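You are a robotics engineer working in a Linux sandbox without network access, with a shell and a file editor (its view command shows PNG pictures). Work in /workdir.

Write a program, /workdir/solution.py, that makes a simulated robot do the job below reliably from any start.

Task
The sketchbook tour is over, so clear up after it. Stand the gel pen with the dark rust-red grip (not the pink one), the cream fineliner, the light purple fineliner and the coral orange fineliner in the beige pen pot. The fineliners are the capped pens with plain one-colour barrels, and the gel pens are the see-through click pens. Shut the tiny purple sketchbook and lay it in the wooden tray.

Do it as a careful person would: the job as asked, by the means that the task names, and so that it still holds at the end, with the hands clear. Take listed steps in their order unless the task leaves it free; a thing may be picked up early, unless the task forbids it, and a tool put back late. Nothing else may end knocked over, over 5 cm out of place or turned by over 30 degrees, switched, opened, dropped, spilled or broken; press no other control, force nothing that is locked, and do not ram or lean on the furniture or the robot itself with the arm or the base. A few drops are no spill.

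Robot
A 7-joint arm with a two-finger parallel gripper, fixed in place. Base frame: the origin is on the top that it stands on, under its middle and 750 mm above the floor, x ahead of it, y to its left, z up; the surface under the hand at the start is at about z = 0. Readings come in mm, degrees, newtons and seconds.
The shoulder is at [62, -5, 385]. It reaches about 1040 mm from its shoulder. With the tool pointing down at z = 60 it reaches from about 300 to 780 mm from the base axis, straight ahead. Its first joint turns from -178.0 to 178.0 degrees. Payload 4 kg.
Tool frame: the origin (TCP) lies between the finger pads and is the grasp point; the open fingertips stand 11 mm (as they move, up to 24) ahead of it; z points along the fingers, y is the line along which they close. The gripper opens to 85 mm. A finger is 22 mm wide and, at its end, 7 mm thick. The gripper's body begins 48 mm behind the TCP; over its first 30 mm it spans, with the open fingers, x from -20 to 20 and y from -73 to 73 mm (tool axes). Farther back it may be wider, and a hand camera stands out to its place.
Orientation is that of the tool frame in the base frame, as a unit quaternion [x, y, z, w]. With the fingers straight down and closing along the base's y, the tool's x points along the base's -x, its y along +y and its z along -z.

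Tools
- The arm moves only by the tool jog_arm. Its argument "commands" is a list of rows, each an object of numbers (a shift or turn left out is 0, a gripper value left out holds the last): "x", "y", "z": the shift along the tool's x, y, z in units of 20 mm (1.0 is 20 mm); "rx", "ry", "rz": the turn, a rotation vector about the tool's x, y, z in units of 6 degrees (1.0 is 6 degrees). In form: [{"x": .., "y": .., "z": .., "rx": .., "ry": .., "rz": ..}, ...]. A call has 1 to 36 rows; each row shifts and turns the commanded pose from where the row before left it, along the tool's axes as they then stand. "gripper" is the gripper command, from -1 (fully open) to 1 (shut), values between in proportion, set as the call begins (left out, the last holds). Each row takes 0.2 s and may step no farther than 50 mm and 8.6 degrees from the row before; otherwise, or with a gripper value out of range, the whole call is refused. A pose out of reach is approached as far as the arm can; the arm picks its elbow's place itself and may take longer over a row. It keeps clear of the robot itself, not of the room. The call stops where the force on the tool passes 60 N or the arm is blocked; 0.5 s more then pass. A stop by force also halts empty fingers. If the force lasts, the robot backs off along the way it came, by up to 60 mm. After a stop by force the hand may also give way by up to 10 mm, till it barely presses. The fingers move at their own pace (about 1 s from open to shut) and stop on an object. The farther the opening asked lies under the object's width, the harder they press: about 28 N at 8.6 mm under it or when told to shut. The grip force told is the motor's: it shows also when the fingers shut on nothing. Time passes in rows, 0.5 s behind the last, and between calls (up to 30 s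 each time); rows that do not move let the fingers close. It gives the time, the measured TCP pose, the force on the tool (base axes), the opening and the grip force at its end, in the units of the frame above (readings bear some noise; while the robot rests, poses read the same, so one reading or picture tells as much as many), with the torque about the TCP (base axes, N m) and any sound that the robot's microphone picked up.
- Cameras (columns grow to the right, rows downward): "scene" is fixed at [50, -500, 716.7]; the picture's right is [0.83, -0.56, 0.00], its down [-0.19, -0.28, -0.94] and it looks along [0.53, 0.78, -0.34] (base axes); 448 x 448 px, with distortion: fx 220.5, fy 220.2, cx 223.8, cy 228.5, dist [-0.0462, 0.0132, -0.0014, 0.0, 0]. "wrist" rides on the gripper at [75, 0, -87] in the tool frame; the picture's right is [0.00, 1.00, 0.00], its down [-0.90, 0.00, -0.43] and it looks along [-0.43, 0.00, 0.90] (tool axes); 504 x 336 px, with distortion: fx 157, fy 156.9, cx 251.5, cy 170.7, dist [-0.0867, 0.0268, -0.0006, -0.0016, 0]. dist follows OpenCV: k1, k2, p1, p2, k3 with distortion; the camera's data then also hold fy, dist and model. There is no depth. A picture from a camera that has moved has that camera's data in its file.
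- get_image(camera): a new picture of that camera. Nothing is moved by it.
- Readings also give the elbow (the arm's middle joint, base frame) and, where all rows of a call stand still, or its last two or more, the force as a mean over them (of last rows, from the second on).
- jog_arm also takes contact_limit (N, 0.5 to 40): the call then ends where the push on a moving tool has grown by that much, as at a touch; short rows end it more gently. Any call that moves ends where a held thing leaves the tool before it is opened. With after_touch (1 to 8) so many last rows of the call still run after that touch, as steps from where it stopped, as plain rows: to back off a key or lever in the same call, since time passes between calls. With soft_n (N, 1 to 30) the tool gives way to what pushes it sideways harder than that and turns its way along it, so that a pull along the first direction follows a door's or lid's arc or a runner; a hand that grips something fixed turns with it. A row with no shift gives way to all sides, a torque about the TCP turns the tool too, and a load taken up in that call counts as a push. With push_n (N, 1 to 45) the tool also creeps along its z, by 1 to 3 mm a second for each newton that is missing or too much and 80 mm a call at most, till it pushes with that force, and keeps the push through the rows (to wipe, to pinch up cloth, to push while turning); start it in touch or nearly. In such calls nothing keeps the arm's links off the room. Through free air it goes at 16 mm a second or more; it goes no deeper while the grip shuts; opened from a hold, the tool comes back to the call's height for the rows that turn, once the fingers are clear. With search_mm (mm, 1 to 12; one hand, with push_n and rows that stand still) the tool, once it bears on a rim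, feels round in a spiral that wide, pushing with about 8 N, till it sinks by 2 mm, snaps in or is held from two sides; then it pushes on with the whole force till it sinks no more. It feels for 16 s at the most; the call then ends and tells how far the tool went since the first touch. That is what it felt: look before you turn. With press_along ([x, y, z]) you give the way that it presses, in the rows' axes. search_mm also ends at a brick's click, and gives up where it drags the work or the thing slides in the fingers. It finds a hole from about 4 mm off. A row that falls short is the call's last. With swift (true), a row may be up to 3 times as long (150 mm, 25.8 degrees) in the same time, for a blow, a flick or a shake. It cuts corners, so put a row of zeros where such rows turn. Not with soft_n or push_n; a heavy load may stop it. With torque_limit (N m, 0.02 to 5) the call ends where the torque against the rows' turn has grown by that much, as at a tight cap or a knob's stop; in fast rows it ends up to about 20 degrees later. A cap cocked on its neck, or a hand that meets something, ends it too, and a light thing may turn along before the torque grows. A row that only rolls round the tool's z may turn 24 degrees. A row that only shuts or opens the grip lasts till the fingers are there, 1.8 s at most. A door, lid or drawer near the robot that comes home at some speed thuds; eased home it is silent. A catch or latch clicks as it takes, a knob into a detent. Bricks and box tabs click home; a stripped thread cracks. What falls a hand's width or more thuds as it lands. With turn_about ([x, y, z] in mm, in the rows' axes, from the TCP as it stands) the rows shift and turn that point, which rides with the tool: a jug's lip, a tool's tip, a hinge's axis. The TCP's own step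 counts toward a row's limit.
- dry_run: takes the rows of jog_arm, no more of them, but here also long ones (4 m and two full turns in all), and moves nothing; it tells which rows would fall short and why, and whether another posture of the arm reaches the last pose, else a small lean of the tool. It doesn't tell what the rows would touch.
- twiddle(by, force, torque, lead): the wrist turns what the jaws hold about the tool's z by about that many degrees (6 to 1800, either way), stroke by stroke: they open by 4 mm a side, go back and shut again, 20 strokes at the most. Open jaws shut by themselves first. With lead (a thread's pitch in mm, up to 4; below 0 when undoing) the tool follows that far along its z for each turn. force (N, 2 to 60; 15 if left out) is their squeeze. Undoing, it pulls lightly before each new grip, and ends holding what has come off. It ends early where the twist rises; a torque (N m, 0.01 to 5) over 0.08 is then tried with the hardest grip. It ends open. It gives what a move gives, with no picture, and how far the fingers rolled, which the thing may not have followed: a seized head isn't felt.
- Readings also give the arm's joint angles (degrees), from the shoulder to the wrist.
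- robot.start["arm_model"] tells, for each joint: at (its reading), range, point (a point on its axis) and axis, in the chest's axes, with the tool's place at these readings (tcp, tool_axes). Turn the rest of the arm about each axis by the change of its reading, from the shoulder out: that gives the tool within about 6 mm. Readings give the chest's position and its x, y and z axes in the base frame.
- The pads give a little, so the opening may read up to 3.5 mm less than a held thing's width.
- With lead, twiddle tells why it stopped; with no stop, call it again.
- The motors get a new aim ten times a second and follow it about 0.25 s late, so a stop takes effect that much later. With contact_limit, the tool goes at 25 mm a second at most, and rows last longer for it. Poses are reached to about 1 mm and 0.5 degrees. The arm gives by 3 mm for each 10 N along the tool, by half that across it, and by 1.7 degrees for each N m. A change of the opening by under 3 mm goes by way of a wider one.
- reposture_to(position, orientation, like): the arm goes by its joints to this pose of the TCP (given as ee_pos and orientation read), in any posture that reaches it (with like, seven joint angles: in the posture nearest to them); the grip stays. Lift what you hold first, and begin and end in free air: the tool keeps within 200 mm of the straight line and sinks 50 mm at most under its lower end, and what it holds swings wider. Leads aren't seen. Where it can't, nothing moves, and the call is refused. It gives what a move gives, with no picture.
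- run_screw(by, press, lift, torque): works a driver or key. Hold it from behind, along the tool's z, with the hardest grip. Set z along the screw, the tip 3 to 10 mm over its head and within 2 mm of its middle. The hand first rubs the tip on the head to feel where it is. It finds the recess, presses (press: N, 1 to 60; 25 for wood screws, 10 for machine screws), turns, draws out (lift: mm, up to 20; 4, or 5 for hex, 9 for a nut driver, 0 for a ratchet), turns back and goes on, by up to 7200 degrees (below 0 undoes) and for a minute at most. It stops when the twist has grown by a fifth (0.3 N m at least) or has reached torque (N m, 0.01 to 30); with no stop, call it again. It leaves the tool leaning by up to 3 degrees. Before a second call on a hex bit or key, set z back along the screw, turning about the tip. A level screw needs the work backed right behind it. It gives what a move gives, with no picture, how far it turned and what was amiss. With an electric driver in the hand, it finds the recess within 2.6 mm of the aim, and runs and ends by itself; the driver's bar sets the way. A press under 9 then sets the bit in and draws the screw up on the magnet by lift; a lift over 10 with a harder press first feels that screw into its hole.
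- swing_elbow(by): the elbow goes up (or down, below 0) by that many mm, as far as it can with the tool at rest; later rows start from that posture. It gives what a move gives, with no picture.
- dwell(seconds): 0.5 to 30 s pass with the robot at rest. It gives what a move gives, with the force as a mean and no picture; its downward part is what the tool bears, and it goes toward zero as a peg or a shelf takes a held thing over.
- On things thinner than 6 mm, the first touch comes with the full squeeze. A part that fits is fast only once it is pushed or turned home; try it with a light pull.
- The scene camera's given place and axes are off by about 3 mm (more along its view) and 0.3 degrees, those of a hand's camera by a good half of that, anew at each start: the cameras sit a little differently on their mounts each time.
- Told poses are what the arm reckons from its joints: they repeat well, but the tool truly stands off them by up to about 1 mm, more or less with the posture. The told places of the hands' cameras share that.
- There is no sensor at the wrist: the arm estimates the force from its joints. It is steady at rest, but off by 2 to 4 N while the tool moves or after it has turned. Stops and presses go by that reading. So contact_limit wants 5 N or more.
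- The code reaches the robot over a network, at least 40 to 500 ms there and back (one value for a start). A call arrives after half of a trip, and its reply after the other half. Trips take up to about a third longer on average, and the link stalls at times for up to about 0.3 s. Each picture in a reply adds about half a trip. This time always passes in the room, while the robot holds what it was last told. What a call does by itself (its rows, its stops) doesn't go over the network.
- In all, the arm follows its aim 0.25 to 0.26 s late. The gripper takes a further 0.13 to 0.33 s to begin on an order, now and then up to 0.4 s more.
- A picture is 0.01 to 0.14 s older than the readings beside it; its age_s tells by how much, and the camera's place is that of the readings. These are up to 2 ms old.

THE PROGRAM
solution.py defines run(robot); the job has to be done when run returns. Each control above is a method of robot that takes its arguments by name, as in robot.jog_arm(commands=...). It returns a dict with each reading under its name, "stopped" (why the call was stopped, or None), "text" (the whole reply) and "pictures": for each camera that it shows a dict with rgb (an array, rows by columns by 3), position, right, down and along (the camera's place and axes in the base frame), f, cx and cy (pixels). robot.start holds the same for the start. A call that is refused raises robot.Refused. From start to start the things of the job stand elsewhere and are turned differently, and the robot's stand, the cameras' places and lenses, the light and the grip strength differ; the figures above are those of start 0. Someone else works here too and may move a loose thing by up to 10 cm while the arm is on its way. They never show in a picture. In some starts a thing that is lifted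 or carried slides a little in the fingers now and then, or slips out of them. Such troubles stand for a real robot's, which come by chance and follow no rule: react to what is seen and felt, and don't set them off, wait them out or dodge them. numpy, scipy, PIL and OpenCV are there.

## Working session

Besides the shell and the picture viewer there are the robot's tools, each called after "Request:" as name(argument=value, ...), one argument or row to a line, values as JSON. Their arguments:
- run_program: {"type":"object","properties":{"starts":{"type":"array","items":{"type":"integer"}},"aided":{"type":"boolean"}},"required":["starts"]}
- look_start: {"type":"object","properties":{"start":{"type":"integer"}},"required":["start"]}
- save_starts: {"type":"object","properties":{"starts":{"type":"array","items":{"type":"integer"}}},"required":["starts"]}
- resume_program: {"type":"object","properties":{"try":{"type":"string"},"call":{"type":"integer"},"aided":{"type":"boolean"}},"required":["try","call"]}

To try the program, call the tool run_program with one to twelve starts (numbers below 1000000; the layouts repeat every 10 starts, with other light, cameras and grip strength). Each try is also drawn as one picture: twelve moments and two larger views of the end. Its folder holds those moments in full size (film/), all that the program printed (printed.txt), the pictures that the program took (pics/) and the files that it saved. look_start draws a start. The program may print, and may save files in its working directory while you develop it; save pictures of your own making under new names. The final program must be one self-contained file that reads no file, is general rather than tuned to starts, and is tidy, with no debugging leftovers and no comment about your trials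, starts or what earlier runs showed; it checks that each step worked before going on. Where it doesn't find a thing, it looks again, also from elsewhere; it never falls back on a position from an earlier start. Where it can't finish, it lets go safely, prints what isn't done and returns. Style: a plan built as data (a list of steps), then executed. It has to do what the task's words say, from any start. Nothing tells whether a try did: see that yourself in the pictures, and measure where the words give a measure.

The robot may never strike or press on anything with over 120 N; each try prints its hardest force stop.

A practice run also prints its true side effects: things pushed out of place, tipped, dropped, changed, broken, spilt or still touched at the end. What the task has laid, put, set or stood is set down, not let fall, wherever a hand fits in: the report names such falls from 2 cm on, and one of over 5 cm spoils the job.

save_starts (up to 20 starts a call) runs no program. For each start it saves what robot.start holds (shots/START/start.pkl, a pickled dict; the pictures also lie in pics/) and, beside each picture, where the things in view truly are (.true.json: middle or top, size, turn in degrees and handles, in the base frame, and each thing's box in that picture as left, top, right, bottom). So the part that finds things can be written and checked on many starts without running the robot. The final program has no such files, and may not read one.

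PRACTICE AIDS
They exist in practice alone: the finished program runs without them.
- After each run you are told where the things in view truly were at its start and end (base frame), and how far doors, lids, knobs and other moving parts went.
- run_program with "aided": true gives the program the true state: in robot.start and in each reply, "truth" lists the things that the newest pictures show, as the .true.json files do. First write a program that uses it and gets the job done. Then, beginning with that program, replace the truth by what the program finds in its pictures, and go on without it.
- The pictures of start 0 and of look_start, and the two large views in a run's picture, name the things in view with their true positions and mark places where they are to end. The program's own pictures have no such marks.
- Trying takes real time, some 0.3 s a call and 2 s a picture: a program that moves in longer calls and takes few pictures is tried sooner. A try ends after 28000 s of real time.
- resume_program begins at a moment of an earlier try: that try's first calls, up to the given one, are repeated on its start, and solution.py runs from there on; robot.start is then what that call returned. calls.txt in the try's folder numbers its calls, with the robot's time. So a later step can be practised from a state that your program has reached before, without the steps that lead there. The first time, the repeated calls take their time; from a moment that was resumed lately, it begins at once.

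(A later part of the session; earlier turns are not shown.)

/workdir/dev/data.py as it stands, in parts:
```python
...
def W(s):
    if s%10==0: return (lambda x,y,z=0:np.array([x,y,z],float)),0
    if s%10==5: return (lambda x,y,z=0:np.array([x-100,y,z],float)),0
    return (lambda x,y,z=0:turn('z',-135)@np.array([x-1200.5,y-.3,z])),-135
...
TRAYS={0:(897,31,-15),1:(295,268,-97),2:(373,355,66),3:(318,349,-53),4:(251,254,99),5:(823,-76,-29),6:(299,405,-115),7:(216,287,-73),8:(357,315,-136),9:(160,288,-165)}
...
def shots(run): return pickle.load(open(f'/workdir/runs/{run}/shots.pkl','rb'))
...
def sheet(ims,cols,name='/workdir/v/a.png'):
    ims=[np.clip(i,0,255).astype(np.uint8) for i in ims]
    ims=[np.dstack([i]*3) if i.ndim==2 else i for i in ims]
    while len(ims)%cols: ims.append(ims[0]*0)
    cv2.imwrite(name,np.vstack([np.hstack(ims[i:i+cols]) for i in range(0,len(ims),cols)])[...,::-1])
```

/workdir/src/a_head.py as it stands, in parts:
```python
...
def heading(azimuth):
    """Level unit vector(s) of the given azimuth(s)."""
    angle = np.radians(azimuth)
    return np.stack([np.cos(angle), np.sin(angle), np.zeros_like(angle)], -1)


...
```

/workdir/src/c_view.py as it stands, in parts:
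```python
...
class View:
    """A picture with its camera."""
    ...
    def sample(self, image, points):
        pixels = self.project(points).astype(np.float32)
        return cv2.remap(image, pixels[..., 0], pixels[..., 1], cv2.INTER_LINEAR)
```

View /workdir/v/a.png

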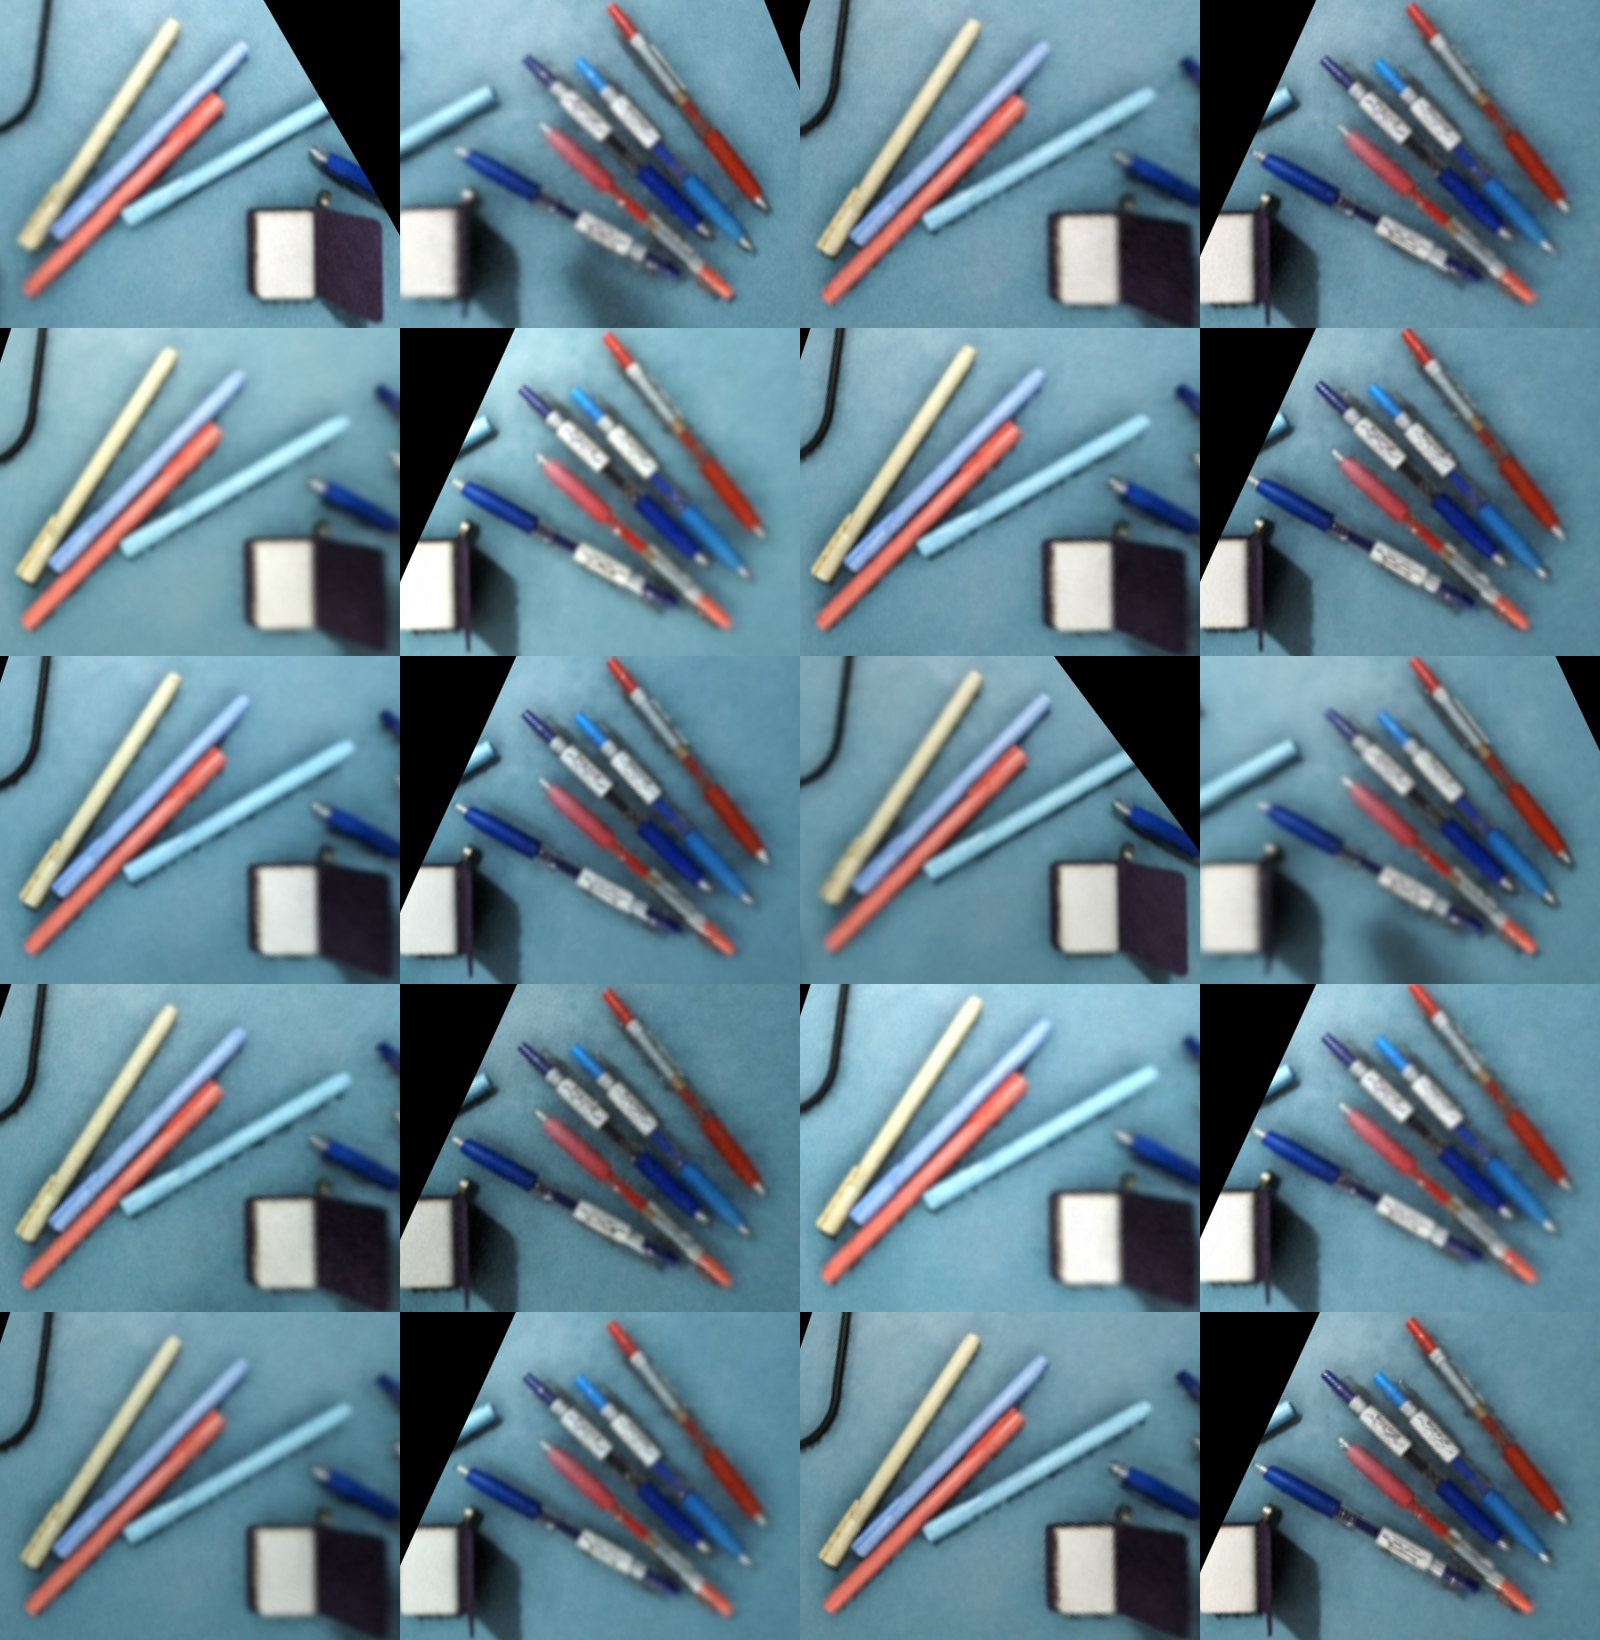

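View /workdir/v/b.png

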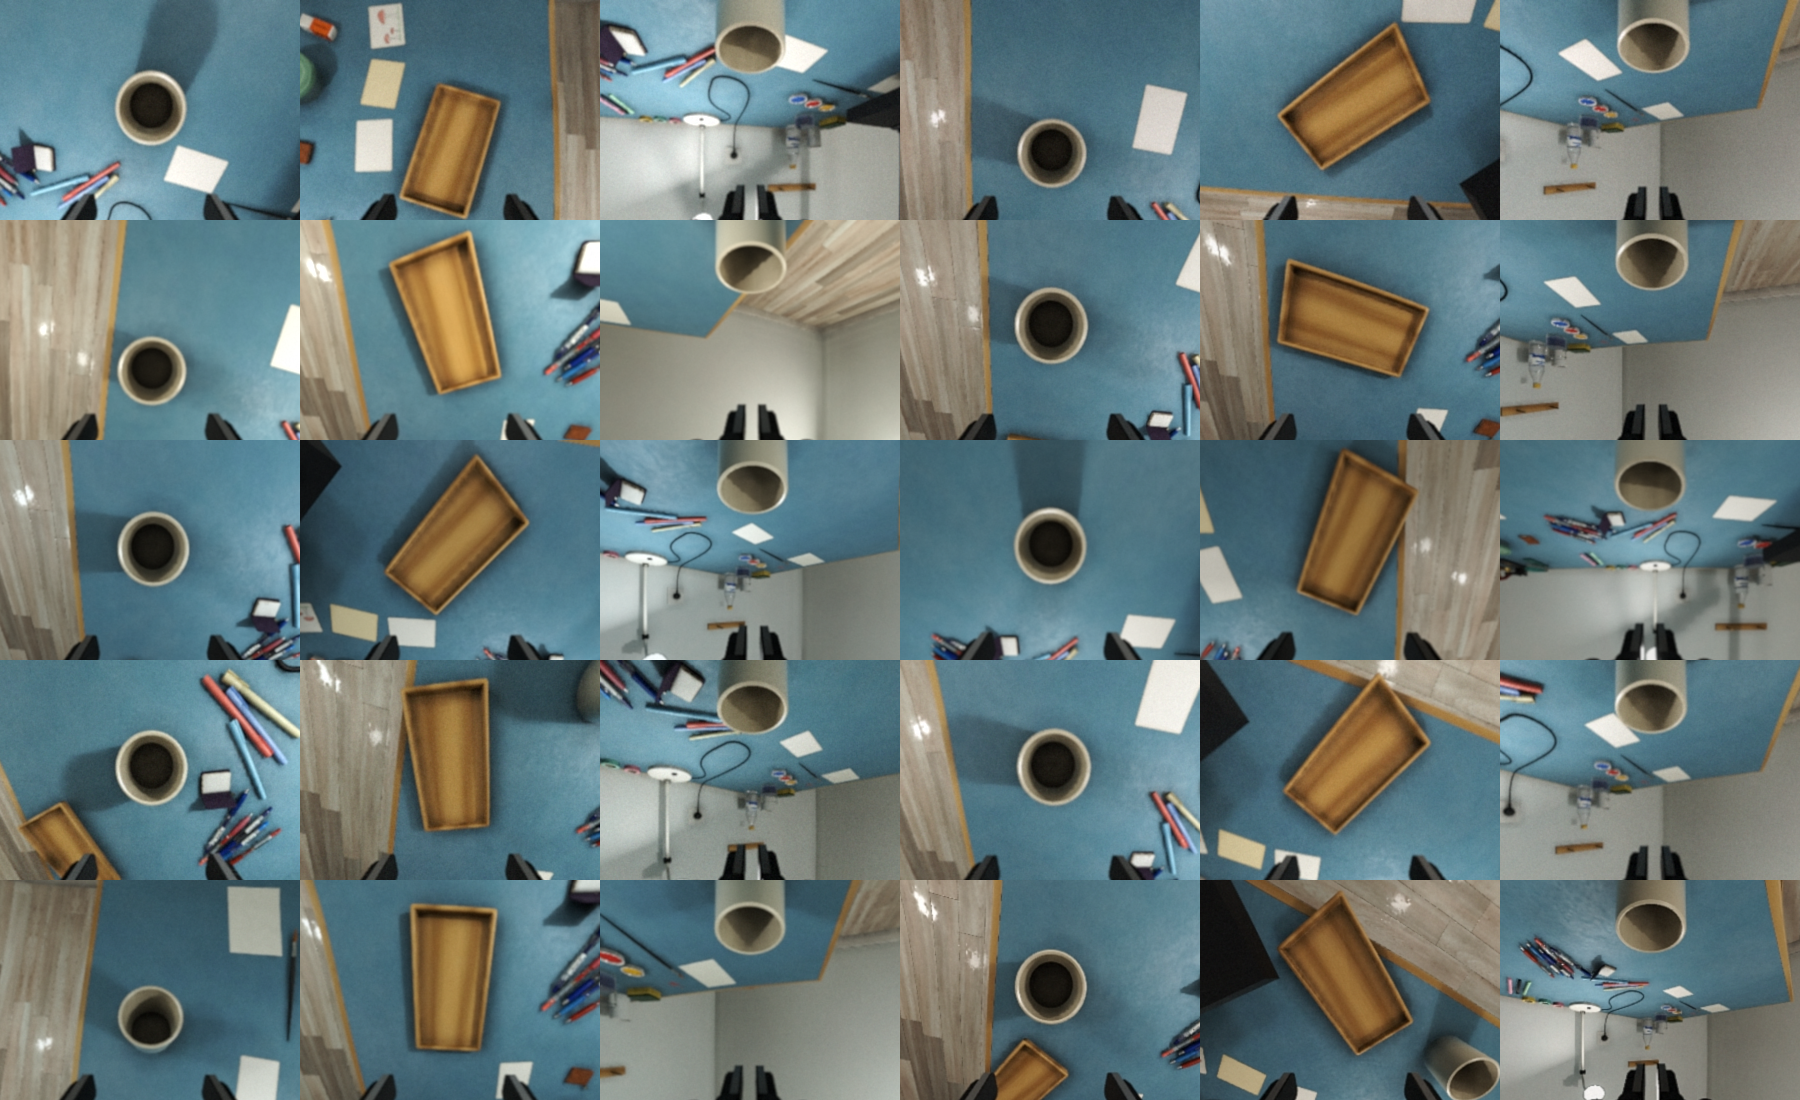

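```bash
cd /workdir; cat > /tmp/t.py <<'EOF'
exec(open('/workdir/dev/data.py').read())
def feat(v):
    L=np.log(cv2.GaussianBlur(v.rgb,(0,0),.6)+10); F=np.dstack([L[...,0]-L[...,1],L[...,2]-L[...,1],L.max(-1)])
    m=(F[...,0]<-.2)&(F[...,0]>-.7)&(F[...,1]>0)&(F[...,1]<.3)&(F[...,2]>4)
    return F,np.median(F[m],0)
def line(c,az,a,b,z=5): return [(c[0]+t*np.cos(np.radians(az)),c[1]+t*np.sin(np.radians(az)),z) for t in np.linspace(a,b,20)],az
M={'cream':line((487,272),237,-60,60),'purple':line((515,268),226,-60,60),'coral':line((497,234),45,-60,60),'lblue':line((562,259),30,-60,60),'rust':line((730,280),308,25,52),'rustmid':line((730,280),308,2,16),'rustclear':line((730,280),308,-38,-15),'rustbtn':line((730,280),308,-63,-48),'pink':line((695,232),138,25,50),'pinkbtn':line((695,232),138,-63,-48),'page':line((586,205),90,-15,15,9),'cover':line((611,205),90,-15,15,22),'desk':line((560,340),0,-20,80),'brown':line((883,303),90,-10,10),'cobalt':line((657,229),151,25,50),'lamp':line((485,590),0,-50,50,15),'pinkfl':line((779,512),90,-40,40)}
out={k:[] for k in list(M)+['tray','ref']}
for s in range(10):
    S=shots(f'004_start{s}'); f,a=W(s)
    for k,(pts,az) in M.items():
        i={'cream':3,'purple':3,'coral':3,'lblue':3,'cover':3,'page':5,'brown':2,'lamp':2,'pinkfl':2}.get(k,4)
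        v=View(S[i]['pic']); F,ref=feat(v)
        x=v.sample(F,np.array([[f(*p) for p in pts]]))[0]
        if (x[:,2]>0).all(): out[k].append(np.median(x,0)-ref+[-.42,.15,0])
    v=View(S[7]['pic']); F,ref=feat(v); t=TRAYS[s]
    x=v.sample(F,np.array([[[t[0],t[1],8]+heading(t[2]+90)*u for u in range(-45,45)]]))[0]; out['tray'].append(np.median(x,0)-ref+[-.42,.15,0])
    print(s,[feat(View(S[i]['pic']))[1] for i in (0,2,4,7,8)])
for k,x in out.items():
    if x: print(f'{k:10}',len(x),np.mean(x,0),np.min(x,0),np.max(x,0))
S=shots('003_start10'); f,a=W(0)
for i,ks in ((0,['rust','rustmid','rustbtn','pink']),(9,['cream','purple','coral','lblue','page','cover']),(18,['purple','coral'])):
    v=View(S[i]['pic']); F,ref=feat(v)
    for k in ks:
        x=v.sample(F,np.array([[f(*p) for p in M[k][0]]]))[0]; x=x[x[:,2]>0]; print(i,k,np.percentile(x-ref+[-.42,.15,0],[10,50,90],axis=0).round(2).tolist())
ims=[]
for s in range(10):
    S=shots(f'004_start{s}'); im=cv2.resize(S[4]['pic']['rgb'][180:290,150:354],None,fx=3,fy=3,interpolation=cv2.INTER_CUBIC); ims.append(im)
    print(s,S[4]['R'].T@(S[4]['pic']['position']-S[4]['p']),S[4]['R'].T@S[4]['pic']['along'],S[4]['pic']['cx'],S[4]['pic']['cy'],S[4]['pic']['dist']*100)
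sheet(ims[:6],3)
EOF
python3 /tmp/t.py
```

```text
0 [array([-0.32,  0.09,  5.01], dtype=float32), array([-0.33,  0.1 ,  5.18], dtype=float32), array([-0.3 ,  0.09,  5.2 ], dtype=float32), array([-0.35,  0.11,  4.95], dtype=float32), array([-0.32,  0.1 ,  5.14], dtype=float32)]
1 [array([-0.35,  0.12,  4.88], dtype=float32), array([-0.32,  0.1 ,  5.06], dtype=float32), array([-0.32,  0.11,  5.1 ], dtype=float32), array([-0.34,  0.11,  4.96], dtype=float32), array([-0.32,  0.1 ,  5.  ], dtype=float32)]
2 [array([-0.35,  0.12,  4.96], dtype=float32), array([-0.32,  0.07,  5.17], dtype=float32), array([-0.32,  0.08,  5.22], dtype=float32), array([-0.33,  0.07,  5.12], dtype=float32), array([-0.36,  0.08,  5.04], dtype=float32)]
3 [array([-0.36,  0.13,  4.93], dtype=float32), array([-0.33,  0.1 ,  5.04], dtype=float32), array([-0.33,  0.1 ,  5.08], dtype=float32), array([-0.33,  0.11,  4.9 ], dtype=float32), array([-0.32,  0.1 ,  4.97], dtype=float32)]
4 [array([-0.35,  0.09,  4.84], dtype=float32), array([-0.37,  0.12,  5.1 ], dtype=float32), array([-0.37,  0.12,  5.04], dtype=float32), array([-0.38,  0.12,  4.93], dtype=float32), array([-0.35,  0.11,  5.03], dtype=float32)]
5 [array([-0.33,  0.09,  4.97], dtype=float32), array([-0.35,  0.1 ,  5.1 ], dtype=float32), array([-0.31,  0.09,  5.09], dtype=float32), array([-0.35,  0.11,  4.81], dtype=float32), array([-0.35,  0.1 ,  4.9 ], dtype=float32)]
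6 [array([-0.31,  0.1 ,  4.82], dtype=float32), array([-0.36,  0.09,  5.01], dtype=float32), array([-0.37,  0.1 ,  4.96], dtype=float32), array([-0.35,  0.1 ,  4.92], dtype=float32), array([-0.36,  0.09,  4.92], dtype=float32)]
7 [array([-0.34,  0.1 ,  4.89], dtype=float32), array([-0.33,  0.1 ,  5.06], dtype=float32), array([-0.33,  0.1 ,  5.14], dtype=float32), array([-0.34,  0.1 ,  4.93], dtype=float32), array([-0.32,  0.1 ,  4.98], dtype=float32)]
8 [array([-0.35,  0.12,  4.82], dtype=float32), array([-0.37,  0.1 ,  5.03], dtype=float32), array([-0.38,  0.11,  5.05], dtype=float32), array([-0.38,  0.11,  4.9 ], dtype=float32), array([-0.39,  0.11,  4.84], dtype=float32)]
9 [array([-0.32,  0.08,  4.92], dtype=float32), array([-0.32,  0.09,  4.89], dtype=float32), array([-0.33,  0.09,  5.02], dtype=float32), array([-0.31,  0.09,  4.74], dtype=float32), array([-0.33,  0.09,  4.89], dtype=float32)]
cream      10 [-0.09 -0.11  0.32] [-0.11 -0.12  0.11] [-0.06 -0.1   0.42]
purple     10 [-0.25  0.24  0.3 ] [-0.27  0.23  0.09] [-0.2   0.27  0.4 ]
coral      10 [ 0.43 -0.05  0.3 ] [ 0.39 -0.06  0.15] [ 0.45 -0.03  0.4 ]
lblue      8 [-0.38  0.14  0.38] [-0.39  0.1   0.29] [-0.36  0.15  0.43]
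rust       10 [ 0.89 -0.25 -0.18] [ 0.5  -0.38 -0.46] [ 1.02  0.02 -0.05]
rustmid    10 [ 0.2   0.02 -0.45] [-0.19 -0.07 -0.63] [ 0.47  0.14 -0.37]
rustclear  10 [-0.21  0.09 -0.14] [-0.29  0.08 -0.62] [-0.17  0.11  0.1 ]
rustbtn    10 [ 0.16  0.06 -0.08] [-0.23 -0.   -0.51] [0.66 0.12 0.18]
pink       10 [0.56 0.13 0.13] [0.45 0.12 0.04] [0.62 0.15 0.2 ]
pinkbtn    10 [ 0.28 -0.01  0.14] [ 0.11 -0.08 -0.05] [0.57 0.04 0.24]
page       10 [-0.1   0.03  0.37] [-0.12  0.02  0.32] [-0.09  0.08  0.42]
cover      10 [ 0.07  0.33 -1.32] [ 0.05  0.32 -1.56] [ 0.09  0.35 -0.96]
desk       2 [-0.34  0.13  0.27] [-0.34  0.13  0.26] [-0.34  0.14  0.28]
brown      10 [ 0.31 -0.3  -0.65] [-0.11 -0.48 -1.48] [ 0.51  0.03 -0.24]
cobalt     10 [-0.67  0.81 -0.16] [-0.85  0.68 -0.32] [-0.58  0.87 -0.08]
lamp       9 [-0.08  0.03  0.5 ] [-0.1   0.01  0.39] [-0.05  0.08  0.55]
pinkfl     10 [ 0.08  0.11 -0.18] [-0.09  0.03 -1.25] [0.18 0.16 0.43]
tray       10 [ 0.23 -0.55  0.13] [ 0.2  -0.56  0.06] [ 0.25 -0.54  0.19]
0 rust [[0.8, -0.34, -0.75], [0.86, -0.29, -0.69], [0.89, -0.25, -0.58]]
0 rustmid [[0.08, -0.18, -0.85], [0.14, -0.0, -0.64], [0.66, 0.01, -0.6]]
0 rustbtn [[-0.13, 0.03, -0.21], [0.24, 0.04, -0.16], [0.39, 0.07, 0.02]]
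0 pink [[0.28, 0.1, 0.15], [0.42, 0.12, 0.18], [0.54, 0.13, 0.23]]
9 cream [[-0.08, -0.25, -0.55], [-0.08, -0.2, -0.08], [-0.06, -0.13, 0.25]]
9 purple [[-0.37, 0.28, -0.46], [-0.34, 0.33, -0.16], [-0.33, 0.36, 0.13]]
9 coral [[0.5, -0.1, -0.49], [0.6, -0.07, -0.28], [0.66, -0.04, 0.22]]
9 lblue [[-0.55, 0.14, -0.37], [-0.5, 0.18, -0.21], [-0.39, 0.21, 0.33]]
9 page [[-0.12, -0.0, -0.24], [-0.11, 0.01, -0.18], [-0.1, 0.01, -0.14]]
9 cover [[0.05, 0.3, -1.15], [0.07, 0.33, -1.11], [0.1, 0.36, -1.05]]
18 purple [[-0.37, 0.2, -0.5], [-0.3, 0.24, 0.27], [-0.26, 0.36, 0.33]]
18 coral [[0.25, -0.06, 0.04], [0.36, -0.04, 0.3], [0.55, -0.02, 0.32]]
0 [ 75.49  -0.48 -88.25] [-0.43  0.    0.9 ] 251.5 170.7 [-8.67  2.68 -0.06 -0.16  0.  ]
1 [ 75.18  -1.22 -87.91] [-0.43  0.    0.9 ] 251.5 170.7 [-8.67  2.68 -0.06 -0.16  0.  ]
2 [ 75.18  -1.07 -87.81] [-0.43  0.    0.9 ] 251.5 170.7 [-8.67  2.68 -0.06 -0.16  0.  ]
3 [ 75.36  -0.15 -87.8 ] [-0.43  0.    0.9 ] 251.5 170.7 [-8.67  2.68 -0.06 -0.16  0.  ]
4 [ 76.01  -0.39 -88.1 ] [-0.43  0.    0.9 ] 251.5 170.7 [-8.67  2.68 -0.06 -0.16  0.  ]
5 [ 75.47  -0.67 -88.74] [-0.43  0.    0.9 ] 251.5 170.7 [-8.67  2.68 -0.06 -0.16  0.  ]
6 [ 75.46  -0.91 -87.69] [-0.43  0.    0.9 ] 251.5 170.7 [-8.67  2.68 -0.06 -0.16  0.  ]
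7 [ 74.78  -0.14 -87.39] [-0.43 -0.    0.9 ] 251.5 170.7 [-8.67  2.68 -0.06 -0.16  0.  ]
8 [ 75.47   0.42 -88.1 ] [-0.43  0.    0.9 ] 251.5 170.7 [-8.67  2.68 -0.06 -0.16  0.  ]
9 [ 74.8    0.34 -87.95] [-0.43  0.    0.9 ] 251.5 170.7 [-8.67  2.68 -0.06 -0.16  0.  ]
```

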